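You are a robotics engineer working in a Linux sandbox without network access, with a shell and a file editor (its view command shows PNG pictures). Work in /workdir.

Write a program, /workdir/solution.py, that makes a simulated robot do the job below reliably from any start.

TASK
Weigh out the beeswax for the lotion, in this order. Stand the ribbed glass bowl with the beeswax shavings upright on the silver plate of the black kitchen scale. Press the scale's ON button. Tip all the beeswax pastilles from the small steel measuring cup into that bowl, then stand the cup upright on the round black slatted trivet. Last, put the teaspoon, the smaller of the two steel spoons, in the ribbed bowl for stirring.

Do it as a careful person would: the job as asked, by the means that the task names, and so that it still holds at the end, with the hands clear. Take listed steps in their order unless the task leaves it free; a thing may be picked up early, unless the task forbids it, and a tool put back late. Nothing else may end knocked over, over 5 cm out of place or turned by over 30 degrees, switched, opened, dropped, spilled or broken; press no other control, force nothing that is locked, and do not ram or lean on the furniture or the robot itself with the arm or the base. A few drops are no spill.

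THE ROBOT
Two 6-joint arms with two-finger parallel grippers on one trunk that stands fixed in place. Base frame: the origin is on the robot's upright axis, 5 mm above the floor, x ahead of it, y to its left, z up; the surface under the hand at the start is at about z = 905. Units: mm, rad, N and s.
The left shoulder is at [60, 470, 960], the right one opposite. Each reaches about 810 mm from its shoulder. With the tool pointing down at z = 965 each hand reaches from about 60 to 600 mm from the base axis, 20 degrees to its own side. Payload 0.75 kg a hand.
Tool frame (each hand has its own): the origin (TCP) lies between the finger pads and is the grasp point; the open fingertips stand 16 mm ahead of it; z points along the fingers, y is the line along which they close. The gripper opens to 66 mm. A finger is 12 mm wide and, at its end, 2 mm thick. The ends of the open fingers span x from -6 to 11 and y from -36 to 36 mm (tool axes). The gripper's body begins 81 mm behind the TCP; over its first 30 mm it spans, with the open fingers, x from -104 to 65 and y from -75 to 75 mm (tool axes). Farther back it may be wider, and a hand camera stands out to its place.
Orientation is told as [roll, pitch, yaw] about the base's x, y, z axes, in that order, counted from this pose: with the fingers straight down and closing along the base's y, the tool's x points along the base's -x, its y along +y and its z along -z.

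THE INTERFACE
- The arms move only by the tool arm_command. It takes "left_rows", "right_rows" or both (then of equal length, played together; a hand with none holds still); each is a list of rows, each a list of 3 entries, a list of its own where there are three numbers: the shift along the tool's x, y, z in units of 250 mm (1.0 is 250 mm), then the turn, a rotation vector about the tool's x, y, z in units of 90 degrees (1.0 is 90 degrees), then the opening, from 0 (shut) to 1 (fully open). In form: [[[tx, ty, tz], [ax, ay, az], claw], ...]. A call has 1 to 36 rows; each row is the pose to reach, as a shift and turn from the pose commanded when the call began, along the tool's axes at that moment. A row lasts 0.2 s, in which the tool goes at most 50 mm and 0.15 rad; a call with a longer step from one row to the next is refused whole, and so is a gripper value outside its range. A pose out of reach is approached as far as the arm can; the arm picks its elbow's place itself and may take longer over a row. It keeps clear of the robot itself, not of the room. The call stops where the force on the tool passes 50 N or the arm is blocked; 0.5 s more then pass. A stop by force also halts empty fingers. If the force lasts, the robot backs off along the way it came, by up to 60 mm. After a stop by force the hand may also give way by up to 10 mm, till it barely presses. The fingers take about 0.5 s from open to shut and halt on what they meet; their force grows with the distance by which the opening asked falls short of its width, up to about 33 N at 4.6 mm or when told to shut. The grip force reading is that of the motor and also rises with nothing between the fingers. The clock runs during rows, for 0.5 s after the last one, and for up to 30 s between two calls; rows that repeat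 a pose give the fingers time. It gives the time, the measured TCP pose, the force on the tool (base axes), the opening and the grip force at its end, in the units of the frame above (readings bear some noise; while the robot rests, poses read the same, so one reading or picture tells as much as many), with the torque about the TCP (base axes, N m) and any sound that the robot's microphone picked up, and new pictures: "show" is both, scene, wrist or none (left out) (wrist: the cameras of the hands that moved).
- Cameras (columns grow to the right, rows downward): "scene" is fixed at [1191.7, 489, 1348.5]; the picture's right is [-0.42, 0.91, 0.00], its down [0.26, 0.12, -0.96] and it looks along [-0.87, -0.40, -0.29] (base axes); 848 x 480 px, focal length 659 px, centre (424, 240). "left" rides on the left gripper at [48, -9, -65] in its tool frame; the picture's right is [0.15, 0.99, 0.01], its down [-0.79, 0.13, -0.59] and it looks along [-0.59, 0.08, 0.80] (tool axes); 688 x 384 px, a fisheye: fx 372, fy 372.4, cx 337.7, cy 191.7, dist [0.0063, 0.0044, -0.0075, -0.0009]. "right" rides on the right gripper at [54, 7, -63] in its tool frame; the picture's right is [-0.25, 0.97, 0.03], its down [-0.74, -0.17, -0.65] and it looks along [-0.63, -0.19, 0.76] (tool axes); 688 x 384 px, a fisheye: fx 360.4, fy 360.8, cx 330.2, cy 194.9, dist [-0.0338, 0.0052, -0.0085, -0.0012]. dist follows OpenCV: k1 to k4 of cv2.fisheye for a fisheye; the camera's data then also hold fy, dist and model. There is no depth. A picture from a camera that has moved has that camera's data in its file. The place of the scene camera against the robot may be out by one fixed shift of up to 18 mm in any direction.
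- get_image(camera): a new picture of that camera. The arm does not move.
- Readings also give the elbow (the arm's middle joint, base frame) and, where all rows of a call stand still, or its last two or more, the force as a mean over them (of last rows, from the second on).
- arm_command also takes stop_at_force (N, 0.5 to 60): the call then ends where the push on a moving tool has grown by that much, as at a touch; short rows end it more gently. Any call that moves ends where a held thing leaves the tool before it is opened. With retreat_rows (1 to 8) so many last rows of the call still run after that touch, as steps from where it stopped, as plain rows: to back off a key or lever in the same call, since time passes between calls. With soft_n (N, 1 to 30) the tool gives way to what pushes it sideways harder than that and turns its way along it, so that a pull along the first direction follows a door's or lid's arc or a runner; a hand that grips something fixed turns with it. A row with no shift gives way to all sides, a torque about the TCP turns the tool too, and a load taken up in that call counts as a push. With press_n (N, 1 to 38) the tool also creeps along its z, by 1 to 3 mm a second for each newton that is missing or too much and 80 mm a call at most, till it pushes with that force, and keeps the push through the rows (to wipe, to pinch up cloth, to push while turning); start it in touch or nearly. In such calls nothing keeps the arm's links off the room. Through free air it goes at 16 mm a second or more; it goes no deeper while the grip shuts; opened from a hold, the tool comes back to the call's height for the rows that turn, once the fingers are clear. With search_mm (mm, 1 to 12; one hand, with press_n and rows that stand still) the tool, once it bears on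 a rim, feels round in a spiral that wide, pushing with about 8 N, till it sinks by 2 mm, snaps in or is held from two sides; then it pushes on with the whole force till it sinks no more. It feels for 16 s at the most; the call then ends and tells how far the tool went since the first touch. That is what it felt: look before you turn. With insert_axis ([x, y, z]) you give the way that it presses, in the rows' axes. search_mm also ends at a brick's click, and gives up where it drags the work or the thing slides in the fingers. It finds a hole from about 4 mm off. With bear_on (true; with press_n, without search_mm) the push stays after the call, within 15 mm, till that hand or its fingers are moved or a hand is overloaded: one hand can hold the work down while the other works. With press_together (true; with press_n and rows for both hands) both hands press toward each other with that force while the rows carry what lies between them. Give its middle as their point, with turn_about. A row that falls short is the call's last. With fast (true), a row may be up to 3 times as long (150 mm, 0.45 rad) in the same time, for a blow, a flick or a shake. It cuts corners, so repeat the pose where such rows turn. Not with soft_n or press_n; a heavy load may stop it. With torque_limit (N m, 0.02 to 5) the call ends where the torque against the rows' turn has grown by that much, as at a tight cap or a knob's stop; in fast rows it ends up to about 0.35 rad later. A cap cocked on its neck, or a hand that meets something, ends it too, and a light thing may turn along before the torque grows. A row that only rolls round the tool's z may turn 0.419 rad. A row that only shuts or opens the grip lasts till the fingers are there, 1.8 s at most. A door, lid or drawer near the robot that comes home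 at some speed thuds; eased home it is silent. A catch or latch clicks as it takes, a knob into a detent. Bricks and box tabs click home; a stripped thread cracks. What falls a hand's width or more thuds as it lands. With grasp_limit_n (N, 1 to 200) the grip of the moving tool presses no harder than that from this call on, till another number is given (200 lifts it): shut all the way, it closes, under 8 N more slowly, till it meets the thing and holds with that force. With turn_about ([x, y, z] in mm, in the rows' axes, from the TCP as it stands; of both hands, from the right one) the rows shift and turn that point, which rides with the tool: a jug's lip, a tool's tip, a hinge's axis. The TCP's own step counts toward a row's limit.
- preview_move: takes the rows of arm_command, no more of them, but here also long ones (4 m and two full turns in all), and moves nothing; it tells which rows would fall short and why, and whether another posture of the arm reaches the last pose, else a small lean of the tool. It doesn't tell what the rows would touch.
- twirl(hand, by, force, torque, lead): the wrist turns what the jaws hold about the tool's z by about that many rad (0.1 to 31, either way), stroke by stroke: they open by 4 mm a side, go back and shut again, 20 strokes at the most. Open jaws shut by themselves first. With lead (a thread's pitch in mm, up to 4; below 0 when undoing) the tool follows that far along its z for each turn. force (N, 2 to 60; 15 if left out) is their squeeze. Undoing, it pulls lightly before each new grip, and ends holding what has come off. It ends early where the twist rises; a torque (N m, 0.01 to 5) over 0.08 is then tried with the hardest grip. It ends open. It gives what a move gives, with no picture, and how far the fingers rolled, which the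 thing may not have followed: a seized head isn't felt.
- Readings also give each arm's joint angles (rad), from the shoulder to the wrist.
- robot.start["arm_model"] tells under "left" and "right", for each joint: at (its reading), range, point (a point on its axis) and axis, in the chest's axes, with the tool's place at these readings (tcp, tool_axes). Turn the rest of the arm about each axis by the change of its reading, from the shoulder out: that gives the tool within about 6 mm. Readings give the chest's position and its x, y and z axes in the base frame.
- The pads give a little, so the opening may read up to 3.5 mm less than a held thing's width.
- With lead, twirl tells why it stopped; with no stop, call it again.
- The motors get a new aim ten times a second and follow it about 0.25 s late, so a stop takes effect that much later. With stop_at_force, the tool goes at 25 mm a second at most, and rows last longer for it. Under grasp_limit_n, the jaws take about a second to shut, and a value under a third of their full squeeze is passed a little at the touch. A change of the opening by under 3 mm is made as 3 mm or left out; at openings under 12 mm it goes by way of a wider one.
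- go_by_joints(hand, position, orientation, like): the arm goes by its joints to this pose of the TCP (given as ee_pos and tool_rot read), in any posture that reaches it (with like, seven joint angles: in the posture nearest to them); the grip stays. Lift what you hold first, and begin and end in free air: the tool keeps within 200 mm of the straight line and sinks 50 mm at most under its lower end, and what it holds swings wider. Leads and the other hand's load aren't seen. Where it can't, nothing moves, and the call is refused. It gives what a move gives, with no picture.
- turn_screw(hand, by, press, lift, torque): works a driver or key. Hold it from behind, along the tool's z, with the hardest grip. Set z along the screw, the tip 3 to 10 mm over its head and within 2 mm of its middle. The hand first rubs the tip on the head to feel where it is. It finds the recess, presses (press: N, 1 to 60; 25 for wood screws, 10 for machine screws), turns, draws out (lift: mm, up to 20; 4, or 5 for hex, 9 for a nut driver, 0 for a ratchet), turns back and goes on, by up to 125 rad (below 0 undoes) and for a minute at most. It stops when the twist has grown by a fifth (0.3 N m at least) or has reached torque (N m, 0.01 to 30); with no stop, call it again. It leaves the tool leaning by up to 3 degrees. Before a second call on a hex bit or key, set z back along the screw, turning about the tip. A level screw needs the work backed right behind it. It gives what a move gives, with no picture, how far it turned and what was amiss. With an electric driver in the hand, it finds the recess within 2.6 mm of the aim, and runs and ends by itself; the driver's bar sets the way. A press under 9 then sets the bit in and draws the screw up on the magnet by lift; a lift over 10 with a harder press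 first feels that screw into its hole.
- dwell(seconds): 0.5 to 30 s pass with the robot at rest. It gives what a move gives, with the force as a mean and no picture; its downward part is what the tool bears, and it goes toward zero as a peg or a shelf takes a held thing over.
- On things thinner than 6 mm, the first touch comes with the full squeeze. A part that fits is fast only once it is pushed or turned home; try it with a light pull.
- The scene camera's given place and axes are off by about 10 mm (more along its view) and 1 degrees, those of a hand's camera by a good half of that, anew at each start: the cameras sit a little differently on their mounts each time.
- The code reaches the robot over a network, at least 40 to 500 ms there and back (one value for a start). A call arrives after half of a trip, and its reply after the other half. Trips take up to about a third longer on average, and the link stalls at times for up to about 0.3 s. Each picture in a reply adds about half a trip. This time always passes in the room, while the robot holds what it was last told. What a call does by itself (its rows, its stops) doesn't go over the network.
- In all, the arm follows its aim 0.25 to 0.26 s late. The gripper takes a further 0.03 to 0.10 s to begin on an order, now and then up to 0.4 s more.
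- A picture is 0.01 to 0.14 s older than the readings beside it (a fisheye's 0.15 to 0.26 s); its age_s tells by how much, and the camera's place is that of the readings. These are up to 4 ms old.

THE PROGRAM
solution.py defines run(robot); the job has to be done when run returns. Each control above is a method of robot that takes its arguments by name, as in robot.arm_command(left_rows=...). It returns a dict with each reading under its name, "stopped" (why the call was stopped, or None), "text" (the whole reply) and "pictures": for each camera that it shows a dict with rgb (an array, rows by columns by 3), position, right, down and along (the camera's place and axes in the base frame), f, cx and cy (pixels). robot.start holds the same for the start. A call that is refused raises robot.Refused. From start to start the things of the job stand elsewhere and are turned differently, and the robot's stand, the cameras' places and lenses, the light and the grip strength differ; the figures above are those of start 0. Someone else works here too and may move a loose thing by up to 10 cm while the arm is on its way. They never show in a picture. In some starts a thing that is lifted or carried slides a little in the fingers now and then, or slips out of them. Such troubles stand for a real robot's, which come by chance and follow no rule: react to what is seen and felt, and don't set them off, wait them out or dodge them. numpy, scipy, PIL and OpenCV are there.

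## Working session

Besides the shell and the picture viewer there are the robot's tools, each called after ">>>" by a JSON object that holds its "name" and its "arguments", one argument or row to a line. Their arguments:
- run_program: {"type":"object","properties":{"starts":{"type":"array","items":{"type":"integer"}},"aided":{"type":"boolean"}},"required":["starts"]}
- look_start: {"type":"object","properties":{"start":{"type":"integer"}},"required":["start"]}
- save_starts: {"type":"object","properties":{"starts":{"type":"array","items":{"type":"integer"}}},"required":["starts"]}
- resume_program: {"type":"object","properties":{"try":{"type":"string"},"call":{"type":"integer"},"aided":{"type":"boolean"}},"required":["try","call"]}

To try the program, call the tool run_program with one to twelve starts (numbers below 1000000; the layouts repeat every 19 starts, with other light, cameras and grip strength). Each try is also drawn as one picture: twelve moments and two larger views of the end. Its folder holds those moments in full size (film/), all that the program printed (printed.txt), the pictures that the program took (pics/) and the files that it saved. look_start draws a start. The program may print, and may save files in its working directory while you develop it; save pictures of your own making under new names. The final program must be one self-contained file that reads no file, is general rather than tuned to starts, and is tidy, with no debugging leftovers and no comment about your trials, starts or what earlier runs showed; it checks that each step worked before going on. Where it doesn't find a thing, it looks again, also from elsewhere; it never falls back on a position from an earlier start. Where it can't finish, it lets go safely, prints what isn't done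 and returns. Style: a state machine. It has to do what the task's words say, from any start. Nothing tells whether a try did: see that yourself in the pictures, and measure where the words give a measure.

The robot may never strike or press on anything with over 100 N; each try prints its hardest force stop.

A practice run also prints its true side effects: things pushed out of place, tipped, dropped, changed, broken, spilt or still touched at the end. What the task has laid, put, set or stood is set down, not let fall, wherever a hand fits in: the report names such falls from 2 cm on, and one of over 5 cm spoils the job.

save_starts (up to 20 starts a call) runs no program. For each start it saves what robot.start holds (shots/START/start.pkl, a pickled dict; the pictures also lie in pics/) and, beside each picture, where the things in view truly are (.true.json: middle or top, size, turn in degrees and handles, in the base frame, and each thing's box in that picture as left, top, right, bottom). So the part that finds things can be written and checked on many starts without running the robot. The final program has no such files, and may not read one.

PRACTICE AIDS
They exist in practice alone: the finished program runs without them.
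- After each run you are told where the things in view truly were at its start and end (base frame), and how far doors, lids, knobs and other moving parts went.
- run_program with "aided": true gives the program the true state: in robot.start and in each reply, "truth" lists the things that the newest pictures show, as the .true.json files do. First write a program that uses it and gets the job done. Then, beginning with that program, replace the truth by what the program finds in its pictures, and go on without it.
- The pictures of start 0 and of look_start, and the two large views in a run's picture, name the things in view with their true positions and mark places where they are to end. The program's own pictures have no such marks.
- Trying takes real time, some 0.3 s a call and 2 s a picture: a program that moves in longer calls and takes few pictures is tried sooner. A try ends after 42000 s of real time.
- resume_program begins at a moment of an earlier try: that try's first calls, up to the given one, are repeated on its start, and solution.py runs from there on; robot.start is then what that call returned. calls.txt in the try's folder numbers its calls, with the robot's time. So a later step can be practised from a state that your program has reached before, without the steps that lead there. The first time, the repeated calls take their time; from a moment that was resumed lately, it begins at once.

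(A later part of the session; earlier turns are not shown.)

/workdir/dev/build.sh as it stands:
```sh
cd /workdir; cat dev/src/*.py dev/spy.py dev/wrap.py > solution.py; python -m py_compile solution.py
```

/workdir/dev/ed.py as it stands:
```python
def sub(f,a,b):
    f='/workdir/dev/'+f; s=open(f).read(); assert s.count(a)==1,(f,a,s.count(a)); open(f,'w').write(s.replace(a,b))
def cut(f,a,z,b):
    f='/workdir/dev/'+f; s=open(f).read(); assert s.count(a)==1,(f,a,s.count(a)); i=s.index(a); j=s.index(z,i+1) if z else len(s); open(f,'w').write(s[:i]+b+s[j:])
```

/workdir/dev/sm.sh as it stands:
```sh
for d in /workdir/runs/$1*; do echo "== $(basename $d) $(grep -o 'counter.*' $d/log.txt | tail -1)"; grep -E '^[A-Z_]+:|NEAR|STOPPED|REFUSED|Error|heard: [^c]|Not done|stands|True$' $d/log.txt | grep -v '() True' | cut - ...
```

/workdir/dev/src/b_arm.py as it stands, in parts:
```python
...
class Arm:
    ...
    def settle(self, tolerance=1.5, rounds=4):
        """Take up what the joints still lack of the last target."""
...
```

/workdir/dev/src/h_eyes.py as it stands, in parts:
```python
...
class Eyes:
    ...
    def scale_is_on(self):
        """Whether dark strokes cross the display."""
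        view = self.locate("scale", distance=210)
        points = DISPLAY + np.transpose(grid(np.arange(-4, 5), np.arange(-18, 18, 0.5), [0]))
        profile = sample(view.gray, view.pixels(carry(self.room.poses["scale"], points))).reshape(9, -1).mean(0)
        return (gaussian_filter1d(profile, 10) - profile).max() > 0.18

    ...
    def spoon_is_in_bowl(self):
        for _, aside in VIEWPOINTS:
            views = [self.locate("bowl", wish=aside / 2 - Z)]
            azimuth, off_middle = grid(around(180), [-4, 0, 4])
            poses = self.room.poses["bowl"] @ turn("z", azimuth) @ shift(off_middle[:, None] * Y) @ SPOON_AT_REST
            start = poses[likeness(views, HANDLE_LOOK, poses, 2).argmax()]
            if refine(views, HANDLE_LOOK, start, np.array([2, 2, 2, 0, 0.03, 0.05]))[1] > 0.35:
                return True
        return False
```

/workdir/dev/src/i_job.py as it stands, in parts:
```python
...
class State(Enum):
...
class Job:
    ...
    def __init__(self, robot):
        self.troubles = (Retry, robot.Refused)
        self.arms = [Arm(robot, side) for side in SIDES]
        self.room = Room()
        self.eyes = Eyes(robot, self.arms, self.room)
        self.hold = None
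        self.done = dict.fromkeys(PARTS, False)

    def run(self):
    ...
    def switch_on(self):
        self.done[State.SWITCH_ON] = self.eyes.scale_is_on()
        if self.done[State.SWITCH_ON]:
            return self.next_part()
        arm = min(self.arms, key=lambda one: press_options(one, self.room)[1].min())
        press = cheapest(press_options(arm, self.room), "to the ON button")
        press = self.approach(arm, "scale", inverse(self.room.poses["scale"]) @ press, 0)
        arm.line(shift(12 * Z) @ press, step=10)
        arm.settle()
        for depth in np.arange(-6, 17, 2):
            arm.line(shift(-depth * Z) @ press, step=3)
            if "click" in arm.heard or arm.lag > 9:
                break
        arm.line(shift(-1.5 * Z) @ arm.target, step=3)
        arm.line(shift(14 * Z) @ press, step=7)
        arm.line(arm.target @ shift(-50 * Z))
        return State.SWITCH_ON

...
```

```bash
cd /workdir/dev && python3 - <<'E'
from ed import *
sub('src/h_eyes.py','''0.03, 0.05]))[1] > 0.35:''','''0.03, 0.05]))[1] > 0.3:''')
sub('src/h_eyes.py','''- profile).max() > 0.18''','''- profile).max() > 0.22''')
sub('src/i_job.py','''        self.done[State.SWITCH_ON] = self.eyes.scale_is_on()
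        if self.done''','''        self.done[State.SWITCH_ON] = self.eyes.scale_is_on() and self.has_pressed
        if self.done''')
sub('src/i_job.py','''        arm.settle()
        for depth in''','''        arm.settle()
        self.has_pressed = True
        for depth in''')
sub('src/i_job.py','''        self.hold = None
        self.done =''','''        self.hold = None
        self.has_pressed = False
        self.done =''')
E
sh build.sh; du -sh /workdir/runs; df -h /workdir | tail -1
```

```text
4.6G	/workdir/runs
/dev/vda        252G  7.1G   75G   9% /
```

>>> {"name": "run_program", "arguments": {
  "starts": [44,45,46,47,48,49,50]
}}

```text
start 44: the program ran to its end; ended at 633 s after 315 calls; force stops 0; side effects: none; picture: runs/023_start44/film.png
truly, at the start (base frame, mm): ribbed glass bowl middle [478.0, -56.0, 949.0], turned -86.0 degrees; scale plate top [392.0, 349.0, 924.0], turned -100.0 degrees; scale power button middle [328.0, 409.0, 923.0], slid to -0.0 (shut 0.0, open 2.0); measuring cup middle [641.0, 78.0, 930.0], turned 143.0 degrees; trivet top [376.0, 143.0, 922.0], turned 39.0 degrees; teaspoon middle [333.0, -32.0, 911.0], turned 9.0 degrees; spoon middle [395.0, -542.0, 913.0], turned 41.0 degrees; kitchen scale middle [370.0, 353.0, 914.0], turned -100.0 degrees; scale tare button middle [311.0, 316.0, 923.0], slid to -0.0 (shut 0.0, open 2.0); pot holder middle [350.0, 614.0, 910.0], turned -85.0 degrees; tea tree bottle cap middle [441.0, -294.0, 965.0], turned -117.0 degrees; lavender bottle cap middle [388.0, -260.0, 965.0], turned -49.0 degrees; hot plate dial middle [541.0, 438.0, 971.0], turned to 0.0 degrees (shut 0.0, open 165.0); timer dial middle [506.0, -578.0, 952.0], turned to 0.0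 degrees (shut 0.0, open 355.0); tea tree oil bottle middle [441.0, -294.0, 936.0], turned -117.0 degrees; lavender oil bottle middle [388.0, -260.0, 936.0], turned -49.0 degrees
truly, at the end (base frame, mm): ribbed glass bowl middle [389.0, 345.0, 968.0], turned -82.0 degrees; scale plate top [392.0, 349.0, 924.0], turned -100.0 degrees; scale power button middle [328.0, 409.0, 923.0], slid to -0.0 (shut 0.0, open 2.0); measuring cup middle [381.0, 182.0, 948.0], turned 81.0 degrees; trivet top [376.0, 142.0, 922.0], turned 39.0 degrees; teaspoon middle [373.0, 354.0, 977.0], turned -23.0 degrees; spoon middle [395.0, -542.0, 913.0], turned 41.0 degrees; kitchen scale middle [371.0, 353.0, 914.0], turned -100.0 degrees; tea tree bottle cap middle [441.0, -294.0, 965.0], turned -117.0 degrees; lavender bottle cap middle [388.0, -260.0, 965.0], turned -49.0 degrees; pot holder middle [350.0, 614.0, 910.0], turned -85.0 degrees; hot plate dial middle [541.0, 438.0, 971.0], turned to 0.0 degrees (shut 0.0, open 165.0); timer dial middle [506.0, -578.0, 952.0], turned to 0.0 degrees (shut 0.0, open 355.0); tea tree oil bottle middle [441.0, -294.0, 936.0], turned -117.0 degrees; lavender oil bottle middle [388.0, -260.0, 936.0], turned -49.0 degrees; kitchen timer middle [506.0, -578.0, 921.0], turned -101.0 degrees
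truly, parts that move: scale power button slides from 0 (shut) to 2 (open) mm: -0 at the start, -0 to 1.5 on the way, -0 at the end; scale tare button slides from 0 (shut) to 2 (open) mm: -0 at the start, -0 to -0 on the way, -0 at the end; hot plate dial turns from 0 (shut) to 165 (open) degrees: 0 at the start, 0 to 0 on the way, 0 at the end; timer dial turns from 0 (shut) to 355 (open) degrees: 0 at the start, 0 to 0 on the way, 0 at the end
The job is done.
cpu 123

start 45: the program ran to its end; ended at 514 s after 259 calls; force stops 0; side effects: none; picture: runs/023_start45/film.png
truly, at the start (base frame, mm): ribbed glass bowl middle [484.0, -104.0, 958.0], turned -88.0 degrees; scale plate top [418.0, 79.0, 933.0], turned -102.0 degrees; scale power button middle [356.0, 140.0, 933.0], slid to -0.0 (shut 0.0, open 2.0); measuring cup middle [661.0, 98.0, 939.0], turned -56.0 degrees; trivet top [391.0, 320.0, 931.0], turned -9.0 degrees; teaspoon middle [343.0, -65.0, 921.0], turned 12.0 degrees; tea tree bottle cap middle [398.0, -337.0, 974.0], turned -96.0 degrees; pot holder middle [378.0, 554.0, 919.0], turned -86.0 degrees; tea tree oil bottle middle [398.0, -337.0, 945.0], turned -96.0 degrees; spoon middle [384.0, -601.0, 922.0], turned 38.0 degrees; lavender bottle cap middle [423.0, -286.0, 974.0], turned -68.0 degrees; trivet middle [391.0, 320.0, 922.0], turned -9.0 degrees; lavender oil bottle middle [423.0, -286.0, 945.0], turned -68.0 degrees; timer dial middle [492.0, -627.0, 961.0], turned to 0.0 degrees (shut 0.0, open 355.0); hot plate dial middle [566.0, 387.0, 981.0], turned to 0.0 degrees (shut 0.0, open 165.0); kitchen timer middle [492.0, -627.0, 931.0], turned -103.0 degrees
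truly, at the end (base frame, mm): ribbed glass bowl middle [416.0, 85.0, 978.0], turned -19.0 degrees; scale plate top [418.0, 79.0, 933.0], turned -102.0 degrees; scale power button middle [356.0, 140.0, 933.0], slid to -0.0 (shut 0.0, open 2.0); measuring cup middle [429.0, 296.0, 957.0], turned -34.0 degrees; trivet top [391.0, 320.0, 931.0], turned -9.0 degrees; teaspoon middle [411.0, 63.0, 989.0], turned 89.0 degrees; tea tree bottle cap middle [398.0, -337.0, 974.0], turned -96.0 degrees; pot holder middle [378.0, 554.0, 919.0], turned -86.0 degrees; tea tree oil bottle middle [398.0, -337.0, 945.0], turned -96.0 degrees; lavender bottle cap middle [423.0, -286.0, 974.0], turned -68.0 degrees; spoon middle [384.0, -601.0, 922.0], turned 38.0 degrees; trivet middle [391.0, 320.0, 922.0], turned -9.0 degrees; lavender oil bottle middle [423.0, -286.0, 945.0], turned -68.0 degrees; hot plate dial middle [566.0, 387.0, 981.0], turned to 0.0 degrees (shut 0.0, open 165.0); lotion jar lid middle [577.0, -527.0, 960.0], turned -41.0 degrees; coconut oil bowl middle [380.0, -191.0, 948.0], turned -88.0 degrees
truly, parts that move: scale power button slides from 0 (shut) to 2 (open) mm: -0 at the start, -0 to 0.8 on the way, -0 at the end; timer dial turns from 0 (shut) to 355 (open) degrees: 0 at the start, 0 to 0 on the way, 0 at the end; hot plate dial turns from 0 (shut) to 165 (open) degrees: 0 at the start, 0 to 0 on the way, 0 at the end; scale tare button slides from 0 (shut) to 2 (open) mm: -0 at the start, -0 to -0 on the way, -0 at the end; top island chest drawer slides from 0 (shut) to 475 (open) mm: 0 at the start, 0 to 0 on the way, 0 at the end
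The job is done.
cpu 97

start 46: the program ran to its end; ended at 645 s after 305 calls; force stops 0; side effects: none; picture: runs/023_start46/film.png
truly, at the start (base frame, mm): ribbed glass bowl middle [558.0, -273.0, 947.0], turned -86.0 degrees; scale plate top [473.0, -93.0, 922.0], turned -89.0 degrees; scale power button middle [398.0, -47.0, 922.0], slid to -0.0 (shut 0.0, open 2.0); measuring cup middle [684.0, -114.0, 928.0], turned 6.0 degrees; trivet top [412.0, 138.0, 920.0], turned -18.0 degrees; teaspoon middle [405.0, -265.0, 909.0], turned 3.0 degrees; tea tree bottle cap middle [464.0, -469.0, 963.0], turned -63.0 degrees; tea tree oil bottle middle [464.0, -469.0, 934.0], turned -63.0 degrees; lavender bottle cap middle [508.0, -441.0, 963.0], turned -67.0 degrees; pot holder middle [427.0, 395.0, 908.0], turned -95.0 degrees; coconut oil bowl middle [458.0, -364.0, 937.0], turned -86.0 degrees; coconut oil lump middle [444.0, -385.0, 913.0]; coconut oil lump middle [471.0, -389.0, 914.0]; lavender oil bottle middle [508.0, -441.0, 934.0], turned -67.0 degrees; coconut oil lump middle [481.0, -372.0, 915.0]; shea butter bowl middle [601.0, -418.0, 937.0], turned -76.0 degrees
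truly, at the end (base frame, mm): ribbed glass bowl middle [472.0, -92.0, 967.0], turned -86.0 degrees; scale plate top [473.0, -93.0, 922.0], turned -89.0 degrees; scale power button middle [398.0, -47.0, 922.0], slid to -0.0 (shut 0.0, open 2.0); measuring cup middle [453.0, 139.0, 946.0], turned 10.0 degrees; trivet top [412.0, 138.0, 920.0], turned -18.0 degrees; teaspoon middle [490.0, -87.0, 975.0], turned -153.0 degrees; tea tree bottle cap middle [464.0, -469.0, 963.0], turned -63.0 degrees; lavender bottle cap middle [508.0, -441.0, 963.0], turned -67.0 degrees; tea tree oil bottle middle [464.0, -469.0, 934.0], turned -63.0 degrees; coconut oil bowl middle [458.0, -364.0, 937.0], turned -86.0 degrees; pot holder middle [427.0, 395.0, 908.0], turned -95.0 degrees; coconut oil lump middle [444.0, -385.0, 913.0]; coconut oil lump middle [446.0, -353.0, 915.0]; coconut oil lump middle [471.0, -389.0, 914.0]; lavender oil bottle middle [508.0, -441.0, 934.0], turned -67.0 degrees; coconut oil lump middle [481.0, -372.0, 915.0]
truly, parts that move: scale power button slides from 0 (shut) to 2 (open) mm: -0 at the start, -0 to 0.5 on the way, -0 at the end; hot plate dial turns from 0 (shut) to 165 (open) degrees: 0 at the start, 0 to 0 on the way, 0 at the end; timer dial turns from 0 (shut) to 355 (open) degrees: 0 at the start, 0 to 0 on the way, 0 at the end; scale tare button slides from 0 (shut) to 2 (open) mm: -0 at the start, -0 to -0 on the way, -0 at the end; top island chest drawer slides from 0 (shut) to 475 (open) mm: 0 at the start, 0 to 0 on the way, 0 at the end
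solution.py:1779: RuntimeWarning: invalid value encountered in arccos
  print(len(REC.log) - 1, f'  grasp {name} {arm.side} slant {np.arccos(-t[2, 2]) / DEG:.0f} cost {stand_cost(arm, s.room, name, s.room.poses[name], grip):.1f} clutter {s.room.ground.clearance(carry(t, GRIPPER)):.0f}'); _grasp(s, arm, name, grip)
The job is done.
cpu 111

start 47: the program ran to its end; ended at 600 s after 307 calls; force stops 0; side effects: none; picture: runs/023_start47/film.png
truly, at the start (base frame, mm): ribbed glass bowl middle [535.0, -215.0, 961.0], turned -89.0 degrees; scale plate top [468.0, -21.0, 936.0], turned -86.0 degrees; scale power button middle [391.0, 20.0, 936.0], slid to -0.0 (shut 0.0, open 2.0); measuring cup middle [651.0, 33.0, 942.0], turned -124.0 degrees; trivet top [433.0, 177.0, 934.0], turned -86.0 degrees; teaspoon middle [391.0, -189.0, 923.0], turned 15.0 degrees; lavender bottle cap middle [435.0, -396.0, 977.0], turned -82.0 degrees; tea tree bottle cap middle [494.0, -455.0, 977.0], turned -61.0 degrees; lavender oil bottle middle [435.0, -396.0, 948.0], turned -82.0 degrees; pot holder middle [423.0, 468.0, 922.0], turned -66.0 degrees; tea tree oil bottle middle [494.0, -455.0, 948.0], turned -61.0 degrees; coconut oil bowl middle [429.0, -299.0, 951.0], turned -89.0 degrees; coconut oil lump middle [418.0, -286.0, 929.0]; coconut oil lump middle [452.0, -308.0, 929.0]; spoon middle [407.0, -693.0, 925.0], turned 53.0 degrees; shea butter bowl middle [568.0, -362.0, 951.0], turned -79.0 degrees
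truly, at the end (base frame, mm): ribbed glass bowl middle [470.0, -14.0, 981.0], turned -59.0 degrees; scale plate top [468.0, -21.0, 936.0], turned -86.0 degrees; scale power button middle [391.0, 20.0, 936.0], slid to -0.0 (shut 0.0, open 2.0); measuring cup middle [429.0, 134.0, 960.0], turned -96.0 degrees; trivet top [433.0, 177.0, 934.0], turned -86.0 degrees; teaspoon middle [482.0, 16.0, 994.0], turned -150.0 degrees; lavender bottle cap middle [435.0, -396.0, 977.0], turned -82.0 degrees; tea tree bottle cap middle [494.0, -455.0, 977.0], turned -61.0 degrees; pot holder middle [423.0, 468.0, 922.0], turned -66.0 degrees; lavender oil bottle middle [435.0, -396.0, 948.0], turned -82.0 degrees; tea tree oil bottle middle [494.0, -455.0, 948.0], turned -61.0 degrees; coconut oil bowl middle [429.0, -299.0, 951.0], turned -89.0 degrees; coconut oil lump middle [414.0, -318.0, 927.0]; coconut oil lump middle [441.0, -324.0, 928.0]; coconut oil lump middle [418.0, -286.0, 929.0]; coconut oil lump middle [452.0, -308.0, 929.0]
truly, parts that move: scale power button slides from 0 (shut) to 2 (open) mm: -0 at the start, -0 to 1.5 on the way, -0 at the end; hot plate dial turns from 0 (shut) to 165 (open) degrees: 0 at the start, 0 to 0 on the way, 0 at the end; scale tare button slides from 0 (shut) to 2 (open) mm: -0 at the start, -0 to -0 on the way, -0 at the end; timer dial turns from 0 (shut) to 355 (open) degrees: 0 at the start, 0 to 0 on the way, 0 at the end; top island chest drawer slides from 0 (shut) to 475 (open) mm: 0 at the start, 0 to 0 on the way, 0 at the end
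The job is done.
cpu 105

start 48: the program ran to its end; ended at 508 s after 277 calls; force stops 0; side effects: none; picture: runs/023_start48/film.png
truly, at the start (base frame, mm): ribbed glass bowl middle [620.0, 224.0, 956.0], turned 80.0 degrees; scale plate top [429.0, 374.0, 931.0], turned -92.0 degrees; scale power button middle [356.0, 423.0, 930.0], slid to -0.0 (shut 0.0, open 2.0); measuring cup middle [626.0, 509.0, 937.0], turned -168.0 degrees; trivet top [367.0, 616.0, 929.0], turned 61.0 degrees; teaspoon middle [321.0, 194.0, 917.0], turned -157.0 degrees; scale tare button middle [353.0, 329.0, 930.0], slid to -0.0 (shut 0.0, open 2.0); kitchen scale middle [407.0, 374.0, 921.0], turned -92.0 degrees; trivet middle [367.0, 616.0, 920.0], turned 61.0 degrees; tea towel middle [447.0, -564.0, 914.0], its own corners [[341.0, -736.0, 912.0], [346.0, -734.0, 914.0], [345.0, -727.0, 915.0], [344.0, -723.0, 917.0]], 26% lying open; timer dial middle [504.0, -338.0, 959.0], turned to 0.0 degrees (shut 0.0, open 355.0); spoon middle [396.0, -293.0, 920.0], turned 68.0 degrees; kitchen timer middle [504.0, -338.0, 928.0], turned -102.0 degrees; hot plate dial middle [567.0, 677.0, 979.0], turned to 0.0 degrees (shut 0.0, open 165.0); silicone spatula middle [604.0, -573.0, 917.0], turned 93.0 degrees; lotion jar lid middle [639.0, -326.0, 958.0], turned -47.0 degrees
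truly, at the end (base frame, mm): ribbed glass bowl middle [427.0, 371.0, 975.0], turned 75.0 degrees; scale power button middle [356.0, 423.0, 930.0], slid to -0.0 (shut 0.0, open 2.0); measuring cup middle [338.0, 595.0, 955.0], turned -157.0 degrees; trivet top [367.0, 616.0, 929.0], turned 61.0 degrees; teaspoon middle [444.0, 366.0, 984.0], turned 168.0 degrees; scale tare button middle [353.0, 329.0, 930.0], slid to -0.0 (shut 0.0, open 2.0); kitchen scale middle [407.0, 374.0, 921.0], turned -92.0 degrees; trivet middle [367.0, 616.0, 920.0], turned 61.0 degrees; tea towel middle [447.0, -564.0, 914.0], its own corners [[341.0, -736.0, 912.0], [346.0, -734.0, 914.0], [345.0, -727.0, 915.0], [344.0, -723.0, 917.0]], 26% lying open; timer dial middle [504.0, -338.0, 959.0], turned to 0.0 degrees (shut 0.0, open 355.0); kitchen timer middle [504.0, -338.0, 928.0], turned -102.0 degrees; spoon middle [396.0, -293.0, 920.0], turned 68.0 degrees; hot plate dial middle [567.0, 677.0, 979.0], turned to 0.0 degrees (shut 0.0, open 165.0); silicone spatula middle [604.0, -573.0, 917.0], turned 93.0 degrees; lotion jar lid middle [639.0, -326.0, 958.0], turned -47.0 degrees; left beater middle [720.0, -414.0, 1060.0], turned to 0.0 degrees (shut 0.0, open 360.0)
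truly, parts that move: scale power button slides from 0 (shut) to 2 (open) mm: -0 at the start, -0 to 1.5 on the way, -0 at the end; scale tare button slides from 0 (shut) to 2 (open) mm: -0 at the start, -0 to -0 on the way, -0 at the end; timer dial turns from 0 (shut) to 355 (open) degrees: 0 at the start, 0 to 0 on the way, 0 at the end; hot plate dial turns from 0 (shut) to 165 (open) degrees: 0 at the start, 0 to 0 on the way, 0 at the end; left beater turns from 0 (shut) to 360 (open) degrees: 0 at the start, 0 to 0 on the way, 0 at the end; top island chest drawer slides from 0 (shut) to 475 (open) mm: 0 at the start, 0 to 0 on the way, 0 at the end
The job is done.
cpu 98

start 49: the program ran to its end; ended at 601 s after 312 calls; force stops 0; side effects: none; picture: runs/023_start49/film.png
truly, at the start (base frame, mm): ribbed glass bowl middle [497.0, -34.0, 952.0], turned -84.0 degrees; scale plate top [422.0, 121.0, 926.0], turned -74.0 degrees; scale power button middle [338.0, 146.0, 926.0], slid to -0.0 (shut 0.0, open 2.0); measuring cup middle [619.0, 203.0, 933.0], turned 59.0 degrees; trivet top [332.0, 353.0, 925.0], turned -109.0 degrees; teaspoon middle [352.0, -27.0, 914.0], turned 19.0 degrees; pot holder middle [335.0, 563.0, 913.0], turned -91.0 degrees; trivet middle [332.0, 353.0, 916.0], turned -109.0 degrees; spoon middle [408.0, -524.0, 915.0], turned 84.0 degrees; tea tree bottle cap middle [417.0, -259.0, 967.0], turned -94.0 degrees; hot plate dial middle [548.0, 462.0, 974.0], turned to 0.0 degrees (shut 0.0, open 165.0); timer dial middle [538.0, -555.0, 954.0], turned to 0.0 degrees (shut 0.0, open 355.0); tea tree oil bottle middle [417.0, -259.0, 938.0], turned -94.0 degrees; kitchen timer middle [538.0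, -555.0, 924.0], turned -99.0 degrees; lavender bottle cap middle [457.0, -216.0, 967.0], turned -46.0 degrees; lavender oil bottle middle [457.0, -216.0, 938.0], turned -46.0 degrees
truly, at the end (base frame, mm): ribbed glass bowl middle [424.0, 119.0, 971.0], turned -83.0 degrees; scale power button middle [338.0, 146.0, 926.0], slid to -0.0 (shut 0.0, open 2.0); measuring cup middle [296.0, 371.0, 951.0], turned 153.0 degrees; trivet top [332.0, 353.0, 925.0], turned -109.0 degrees; teaspoon middle [427.0, 102.0, 980.0], turned 107.0 degrees; pot holder middle [335.0, 563.0, 913.0], turned -91.0 degrees; trivet middle [332.0, 353.0, 916.0], turned -109.0 degrees; spoon middle [408.0, -524.0, 915.0], turned 84.0 degrees; tea tree bottle cap middle [417.0, -259.0, 967.0], turned -94.0 degrees; hot plate dial middle [548.0, 462.0, 974.0], turned to 0.0 degrees (shut 0.0, open 165.0); timer dial middle [538.0, -555.0, 954.0], turned to 0.0 degrees (shut 0.0, open 355.0); tea tree oil bottle middle [417.0, -259.0, 938.0], turned -94.0 degrees; kitchen timer middle [538.0, -555.0, 924.0], turned -99.0 degrees; lavender bottle cap middle [457.0, -216.0, 967.0], turned -46.0 degrees; lavender oil bottle middle [457.0, -216.0, 938.0], turned -46.0 degrees; lotion jar lid middle [621.0, -457.0, 954.0], turned -126.0 degrees
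truly, parts that move: scale power button slides from 0 (shut) to 2 (open) mm: -0 at the start, -0 to 1.3 on the way, -0 at the end; hot plate dial turns from 0 (shut) to 165 (open) degrees: 0 at the start, 0 to 0 on the way, 0 at the end; timer dial turns from 0 (shut) to 355 (open) degrees: 0 at the start, 0 to 0 on the way, 0 at the end; scale tare button slides from 0 (shut) to 2 (open) mm: -0 at the start, -0 to -0 on the way, -0 at the end
The job is done.
cpu 101

start 50: the program ran to its end; ended at 523 s after 294 calls; force stops 0; side effects: none; picture: runs/023_start50/film.png
truly, at the start (base frame, mm): ribbed glass bowl middle [445.0, -59.0, 953.0], turned -92.0 degrees; scale plate top [386.0, 104.0, 928.0], turned -101.0 degrees; scale power button middle [322.0, 164.0, 928.0], slid to -0.0 (shut 0.0, open 2.0); measuring cup middle [576.0, 136.0, 934.0], turned 165.0 degrees; trivet top [336.0, 373.0, 926.0], turned 18.0 degrees; teaspoon middle [299.0, -27.0, 916.0], turned 12.0 degrees; spoon middle [295.0, -527.0, 917.0], turned 69.0 degrees; tea tree bottle cap middle [393.0, -321.0, 969.0], turned -70.0 degrees; trivet middle [336.0, 373.0, 917.0], turned 18.0 degrees; timer dial middle [418.0, -581.0, 956.0], turned to 0.0 degrees (shut 0.0, open 355.0); kitchen timer middle [418.0, -581.0, 926.0], turned -107.0 degrees; tea tree oil bottle middle [393.0, -321.0, 940.0], turned -70.0 degrees; pot holder middle [384.0, 615.0, 914.0], turned -79.0 degrees; lotion jar lid middle [529.0, -483.0, 955.0], turned -52.0 degrees; lavender bottle cap middle [358.0, -229.0, 969.0], turned -94.0 degrees; hot plate dial middle [560.0, 426.0, 976.0], turned to 0.0 degrees (shut 0.0, open 165.0)
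truly, at the end (base frame, mm): ribbed glass bowl middle [381.0, 102.0, 973.0], turned -87.0 degrees; scale power button middle [322.0, 164.0, 928.0], slid to -0.0 (shut 0.0, open 2.0); measuring cup middle [299.0, 384.0, 952.0], turned 165.0 degrees; trivet top [336.0, 373.0, 926.0], turned 18.0 degrees; teaspoon middle [390.0, 87.0, 984.0], turned 120.0 degrees; spoon middle [295.0, -527.0, 917.0], turned 69.0 degrees; tea tree bottle cap middle [393.0, -321.0, 969.0], turned -70.0 degrees; timer dial middle [418.0, -581.0, 956.0], turned to 0.0 degrees (shut 0.0, open 355.0); trivet middle [336.0, 373.0, 917.0], turned 18.0 degrees; kitchen timer middle [418.0, -581.0, 926.0], turned -107.0 degrees; tea tree oil bottle middle [393.0, -321.0, 940.0], turned -70.0 degrees; pot holder middle [384.0, 615.0, 914.0], turned -79.0 degrees; lotion jar lid middle [529.0, -483.0, 955.0], turned -52.0 degrees; lavender bottle cap middle [358.0, -229.0, 969.0], turned -94.0 degrees; hot plate dial middle [560.0, 426.0, 976.0], turned to 0.0 degrees (shut 0.0, open 165.0); lotion jar middle [529.0, -483.0, 933.0], turned -52.0 degrees
truly, parts that move: scale power button slides from 0 (shut) to 2 (open) mm: -0 at the start, -0 to 1 on the way, -0 at the end; timer dial turns from 0 (shut) to 355 (open) degrees: 0 at the start, 0 to 0 on the way, 0 at the end; hot plate dial turns from 0 (shut) to 165 (open) degrees: 0 at the start, 0 to 0 on the way, 0 at the end; scale tare button slides from 0 (shut) to 2 (open) mm: -0 at the start, -0 to -0 on the way, -0 at the end; left beater turns from 0 (shut) to 360 (open) degrees: 0 at the start, 0 to 0 on the way, 0 at the end
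The job is done.
cpu 98
```

```bash
cd /workdir && sh dev/sm.sh 023
```

```text
== 023_start44 counter 902.7 misfit 0.33 cross 12/55
217   NEAR convey/line/follow held-bowl 10 (74,17)
TAKE_TEASPOON: the teaspoon is not where it was
bowl left/42 c0.1 k121;u 0.39 [-0 -1 1];[0 -4 1];cup left/60 c2.8 k81;u 0.54 [-3 -1 3];cup left/35 c0.2 k125;u 0.61 [-1 2 3];pourway tip -104 lee 16 (was 24) c1.0;[-2 -3 -0];teaspoon left/12 c0.4 k119;u 0.02 [0 0 0];teaspoon left/20 c1.0 k133;u 0.66 [-1 -1 -1];spoon score 0.47;[-0 -5 0];[-2 -2 -0];
== 023_start45 counter 912.7 misfit 0.31 cross 7/56
bowl right/37 c0.0 k114;u 0.58 [-0 0 -0];[1 7 1];cup left/35 c0.9 k55;u 0.60 [-2 2 2];pourway tip 150 lee 28 (was 36) c4.0;[2 0 -0];teaspoon left/16 c1.2 k105;u 0.64 [3 -0 -2];spoon score 0.37;[1 6 0];[3 -1 -0];
== 023_start46 counter 901.3 misfit 0.34 cross 16/52
bowl right/17 c0.0 k110;u 0.67 [-1 1 0];[2 2 0];cup right/35 c3.2 k59;u 0.59 [-1 -1 2];pourway tip 114 lee 24 (was 24) c3.8;cup right/50 c0.5 k57;u 0.57 [-0 -0 1];[-1 -6 -0];teaspoon right/nan c0.4 k72;u 0.61 [3 1 -2];spoon score 0.70;[3 2 0];[-2 -6 -0];
== 023_start47 counter 917.5 misfit 0.33 cross 1/14
210   NEAR convey/line/follow held-bowl -0 (20,68)
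POUR: there is no way to pour
bowl right/24 c0.0 k94;u 0.58 [3 -1 -0];[5 5 0];cup left/50 c6.2 k7;u 0.50 [-1 3 2];cup left/35 c0.6 k27;u 0.62 [-2 1 2];pourway tip 164 lee 0 (was 36) c3011.5;pourway tip -178 lee 40 (was 36) c6.5;[0 -1 -0];teaspoon right/10 c0.7 k91;u 0.71 [-1 -2 -0];spoon score 0.47;[5 5 0];[-1 -0 -0];
== 023_start48 counter 911.1 misfit 0.32 cross 4/55
bowl left/20 c0.0 k98;u 0.59 [2 2 0];[2 -2 1];cup left/35 c0.2 k69;u 0.56 [-1 -1 3];pourway tip 99 lee 16 (was 12) c0.9;[7 -4 -0];teaspoon left/10 c0.3 k157;u 0.67 [-4 -1 -2];spoon score 0.50;[3 -3 0];[9 -2 0];
== 023_start49 counter 903.0 misfit 0.32 cross 10/57
The bowl stands 15 mm off the middle of the scale.
bowl left/37 c0.3 k108;u 0.50 [6 1 -0];[14 -7 0];bowl left/15 c0.0 k171;u 0.61 [1 1 2];[6 -1 0];cup left/35 c0.4 k122;u 0.64 [-2 2 2];pourway tip 115 lee 20 (was 24) c2.0;[1 0 -0];teaspoon left/12 c1.5 k135;u 0.63 [0 -1 -2];spoon score 0.66;[5 0 1];[2 -3 -0];
== 023_start50 counter 908.6 misfit 0.30 cross 6/54
TAKE_TEASPOON: the teaspoon is not where it was
bowl left/33 c0.2 k101;u 0.40 [-1 -0 -0];[-2 -2 0];cup left/35 c0.3 k66;u 0.57 [-1 3 3];pourway tip -116 lee 20 (was 24) c1.3;[3 0 -0];teaspoon left/10 c0.8 k102;u 0.02 [2 1 -0];teaspoon left/16 c2.6 k92;u 0.55 [1 -1 -0];spoon score 0.61;[0 -2 1];[3 2 -0];
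```

```bash
cd /workdir && sed -n '1,200p' runs/023_start47/log.txt | cut -c1-120 | awk '$1+0<100 && /counter|others/ || ($1+0>150 && $1+0<260) || /^[A-Z]/'; cat dev/src/d_calib.py
```

```text
51   counter 917.8 misfit 0.33 cross 0/9
70   counter 917.5 misfit 0.33 cross 1/14
70   others (423 -293 917|2 t0) (564 -357 917|2 t0)
151   see cup l1 0.58(668 74 917|-124 t0) 0.41(661 79 935|-122 t0) 0.19(579 8 935|26 t0)
151   grasp cup left slant 50 cost 6.2 clutter 7
154   see cup l1 0.54(668 73 917|-124 t0) 0.24(760 110 935|17 t0) 0.22(841 92 935|-160 t0)
161   is_under cup True 0.50 [-1.  3.  2.]
168   held cup gap 7.6 (657 82 938|-137 t3) turned [  4.  -1. -13.] 
174   held cup gap 7.6 (600 113 928|-101 t2) turned [ 3. -1. -9.] 
181   release cup seen (599 113 921|-100 t2) first (605 114 915|-90 t1)
186   see cup l1 0.62(596 111 917|-108 t0) 0.42(444 139 935|-44 t0) 0.41(449 138 917|-49 t0)
189   see bowl l1 0.56(468 -8 936|3 t0) 0.34(476 -21 917|-2 t0) 0.27(444 3 936|3 t0)
190   grasp cup left slant 35 cost 0.6 clutter 27
193   see cup l1 0.56(596 112 918|-108 t0) 0.26(483 70 935|-69 t0) 0.26(574 124 935|-104 t0)
201   is_under cup True 0.62 [-2.  1.  2.]
209   held cup gap 4.6 (588 116 935|-104 t1) turned [-1. -1.  5.] 
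209 TAKE_CUP -> POUR t=None cpu=88
210   NEAR convey/line/follow held-bowl -0 (20,68)
215   held cup gap 3.2 (402 31 1055|-74 t10) turned [  5. -10.   0.] 
216   has_moved ('bowl',) False
217   pourway tip 164 lee 0 (was 36) c3011.5
POUR: there is no way to pour
222   held cup gap 3.0 (401 32 1058|-84 t0) turned [  5. -10.   1.] 
223   has_moved ('bowl',) False
224   pourway tip -178 lee 40 (was 36) c6.5
226 POUR -> STAND_CUP t=451.8 cpu=90
228   held cup gap 2.7 (403 37 1053|-90 t1) turned [  7. -12.  -4.] 
234   held cup gap 2.7 (427 182 945|-100 t0) turned [  7. -12.  -3.] 
235   has_moved ('trivet',) False
243   release cup seen (427 181 935|-102 t0) first (423 189 942|-99 t13)
245 STAND_CUP -> CHECK_CUP t=478.5 cpu=92
248   see cup l1 0.54(426 181 935|-94 t0) 0.43(426 176 917|-93 t0) 0.30(442 52 917|-31 t0)
248   see trivet l1 0.48(426 182 935|-96 t0) 0.27(400 195 935|80 t0) 0.25(424 216 935|96 t0)
248   offset [ 0. -1. -0.]
251   see cup l1 0.53(425 180 935|-94 t0) 0.42(425 187 917|-92 t0) 0.28(425 214 935|-92 t0)
251   cup_is_empty () True
251 CHECK_CUP -> TAKE_TEASPOON t=None cpu=95
255   see teaspoon r1 0.55(385 -184 917|15 t0) 0.34(478 -154 917|-158 t0) 0.33(407 -130 917|-61 t0)
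258   see bowl r1 0.59(467 -8 937|0 t0) 0.37(477 2 917|-5 t0) 0.34(468 -15 917|1 t0)
259   grasp teaspoon right slant 10 cost 0.7 clutter 91
The job is done.
# --------------------------------------------------------------- calibration

class Calibration:
    """Finds the joint errors, the hand cameras' mounts and the counter's height.

    The outline of the fingers ties each camera to its hand; the pattern of the
    flat counter, matched between pictures, ties the hands to the counter.
    """

    # Expected sizes, per arm: joint offsets, joint flex, mount shift, mount turn.
    SPREAD = np.r_[0.02, 0.012, 0.02, 0.05, 0.04, 0.04, 1e-6, 0.001, 0.002, 0.01, 0.01, 1e-6,
                   4, 4, 7, [0.006] * 3]

    def __init__(self, arms, counter=905.0):
        self.arms, self.nominal, self.counter = arms, counter, counter
        self.values = np.zeros(2 * len(self.SPREAD) + 1)
        self.outlines, self.features, self.views, self.matches = {}, {}, [], []
        self.sift = cv2.SIFT_create(1500, contrastThreshold=0.02)

    def find_fingers(self, views):
        """Fit the outline of the open fingers in the mean of one hand's views."""
        view = views[0]
        gray = np.mean([np.minimum(v.gray, np.median(v.gray[:120])) for v in views], 0)
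        points, ahead = [], []
        for sign in (-1, 1):
            corners = finger_corners(view.gap, sign)
            for a, b, span in ((5, 1, (0.45, 0.95, 16)), (0, 2, (0.2, 0.85, 8)), (2, 6, (0.07, 0.75, 18))):
                edge = corners[b] - corners[a]
                points.append(corners[a] + np.linspace(*span)[:, None] * edge)
                ahead.append(points[-1] + sign * 0.1 * unit(edge))
        points, ahead = (carry(inverse(view.bracket), np.vstack(p)) for p in (points, ahead))
        along = unit(view.local_pixels(ahead) - view.local_pixels(points))
        outward = np.stack([-along[:, 1], along[:, 0]], -1)
        moves = np.transpose(grid(*[np.arange(-r, r + 1, 1.5) for r in (13.5, 13.5, 24)]))
        pixels, soft = view.local_pixels(points - moves[:, None]), blur(gray, 2)
        contrast = sample(soft, pixels + 5 * outward) - sample(soft, pixels - 5 * outward)
        mount = np.r_[moves[contrast.sum(1).argmax()], 0, 0, 0]
        for reach in (9, 4):
            pixels = view.local_pixels(carry(inverse(twist(mount[:3], mount[3:])), points))
            steps = np.arange(-reach, reach + 0.1, 0.25)
            profiles = np.exp(sample(gray, pixels[:, None] + outward[:, None] * steps[:, None]))
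            rise = gaussian_filter1d(profiles, 2, axis=1, order=1)
            found = pixels + outward * steps[rise.argmax(1), None]
            self.outlines[view.arm] = (view, points, outward, found)
            mount = least_squares(
                lambda m: np.r_[self.outline_misfit(view.arm, twist(m[:3], m[3:])), m / self.SPREAD[12:]],
                mount, x_scale=self.SPREAD[12:], loss="soft_l1").x
        first = self.arms.index(view.arm) * len(self.SPREAD)
        self.values[first + 12:first + 18] = mount / self.SPREAD[12:]
        self.apply(self.values)
        for other in views:
            other.locate()
            other.mask_fingers()

    def outline_misfit(self, arm, mount):
        view, points, outward, found = self.outlines[arm]
        return 2 * ((view.local_pixels(carry(inverse(mount), points)) - found) * outward).sum(1)

    def add(self, view):
        """Match the counter's pattern in a hand's view with the earlier views."""
        self.views.append(view)
        height = view.eye[2] - self.counter
        middle = view.eye - height * Z + 0.8 * height * view.pose[:3, 2] * [1, 1, 0]
        plan = Plan(view, middle, min(1.5 * height, 450), 1.2)
        detail = blur(plan.tint, 1) - blur(plan.tint, 8)
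        usable = plan.clear & (norm(plan.points - view.eye) < 2.2 * height)
        if usable.sum() < 2000:
            return
        usable &= (np.abs(detail) < 0.2) & (plan.gray > np.percentile(plan.gray[usable], 70) - 0.6)
        spots, codes = self.sift.detectAndCompute(np.clip(128 + 800 * detail, 0, 255).astype(np.uint8),
                                                  erode(usable, 13).astype(np.uint8))
        if len(spots) < 12:
            return
        points = plan.point([spot.pt for spot in spots])
        rays = unit((points - view.eye) @ view.pose[:3, :3])
        pairs = []
        for other, (old_points, old_codes, old_rays) in self.features.items():
            near = (norm(points[:, None] - old_points) < 90).astype(np.uint8)
            best = [m for m in cv2.BFMatcher().knnMatch(codes, old_codes, 2, near) if len(m) == 2]
            good = [(a.queryIdx, a.trainIdx) for a, b in best if a.distance < 0.72 * b.distance]
            if len(good) < 12:
                continue
            new, old = np.transpose(good)
            flat = cv2.findHomography(points[new, :2], old_points[old, :2], cv2.RANSAC, 2.0)[1]
            kept = np.flatnonzero(flat)
            if len(kept) >= 12:
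                some = kept[::1 + len(kept) // 50]
                pairs.append((len(kept), view, other, rays[new[some]], old_rays[old[some]]))
        self.matches += [pair[1:] for pair in sorted(pairs, key=lambda p: -p[0])[:4]]
        self.features[view] = (points, codes, rays)

    def apply(self, values):
        for arm, part in zip(self.arms, values[:-1].reshape(2, -1) * self.SPREAD):
            arm.offset, arm.flex, arm.mount = part[:6], part[6:12], twist(part[12:15], part[15:])
        self.counter = self.nominal + 12 * values[-1]
        for view in self.views:
            view.locate()

    def misfit(self, values):
        self.apply(values)
        parts = [self.outline_misfit(arm, arm.mount) for arm in self.outlines]
        for first, second, *rays in self.matches:
            spots, ranges = [], 0
            for view, local in zip((first, second), rays):
                ray = local @ view.pose[:3, :3].T
                length = (self.counter - view.eye[2]) / ray[:, 2:]
                spots.append(view.eye[:2] + ray[:, :2] * length)
                ranges = ranges + length
            parts.append(((spots[0] - spots[1]) * 700 / ranges).ravel())
        return np.concatenate(parts)

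    def update(self, views):
        """Take in more views and fit all values, trusting ever smaller misfits; gives the counter's height."""
        for view in views:
            self.add(view)
        for width in (30, 8, 2, 1):
            trust = 1 / np.sqrt(1 + (self.misfit(self.values) / width) ** 2)
            self.values = least_squares(lambda v: np.r_[self.misfit(v) * trust, 1.5 * v],
                                        self.values, max_nfev=4).x
        self.apply(self.values)
        return self.counter
```

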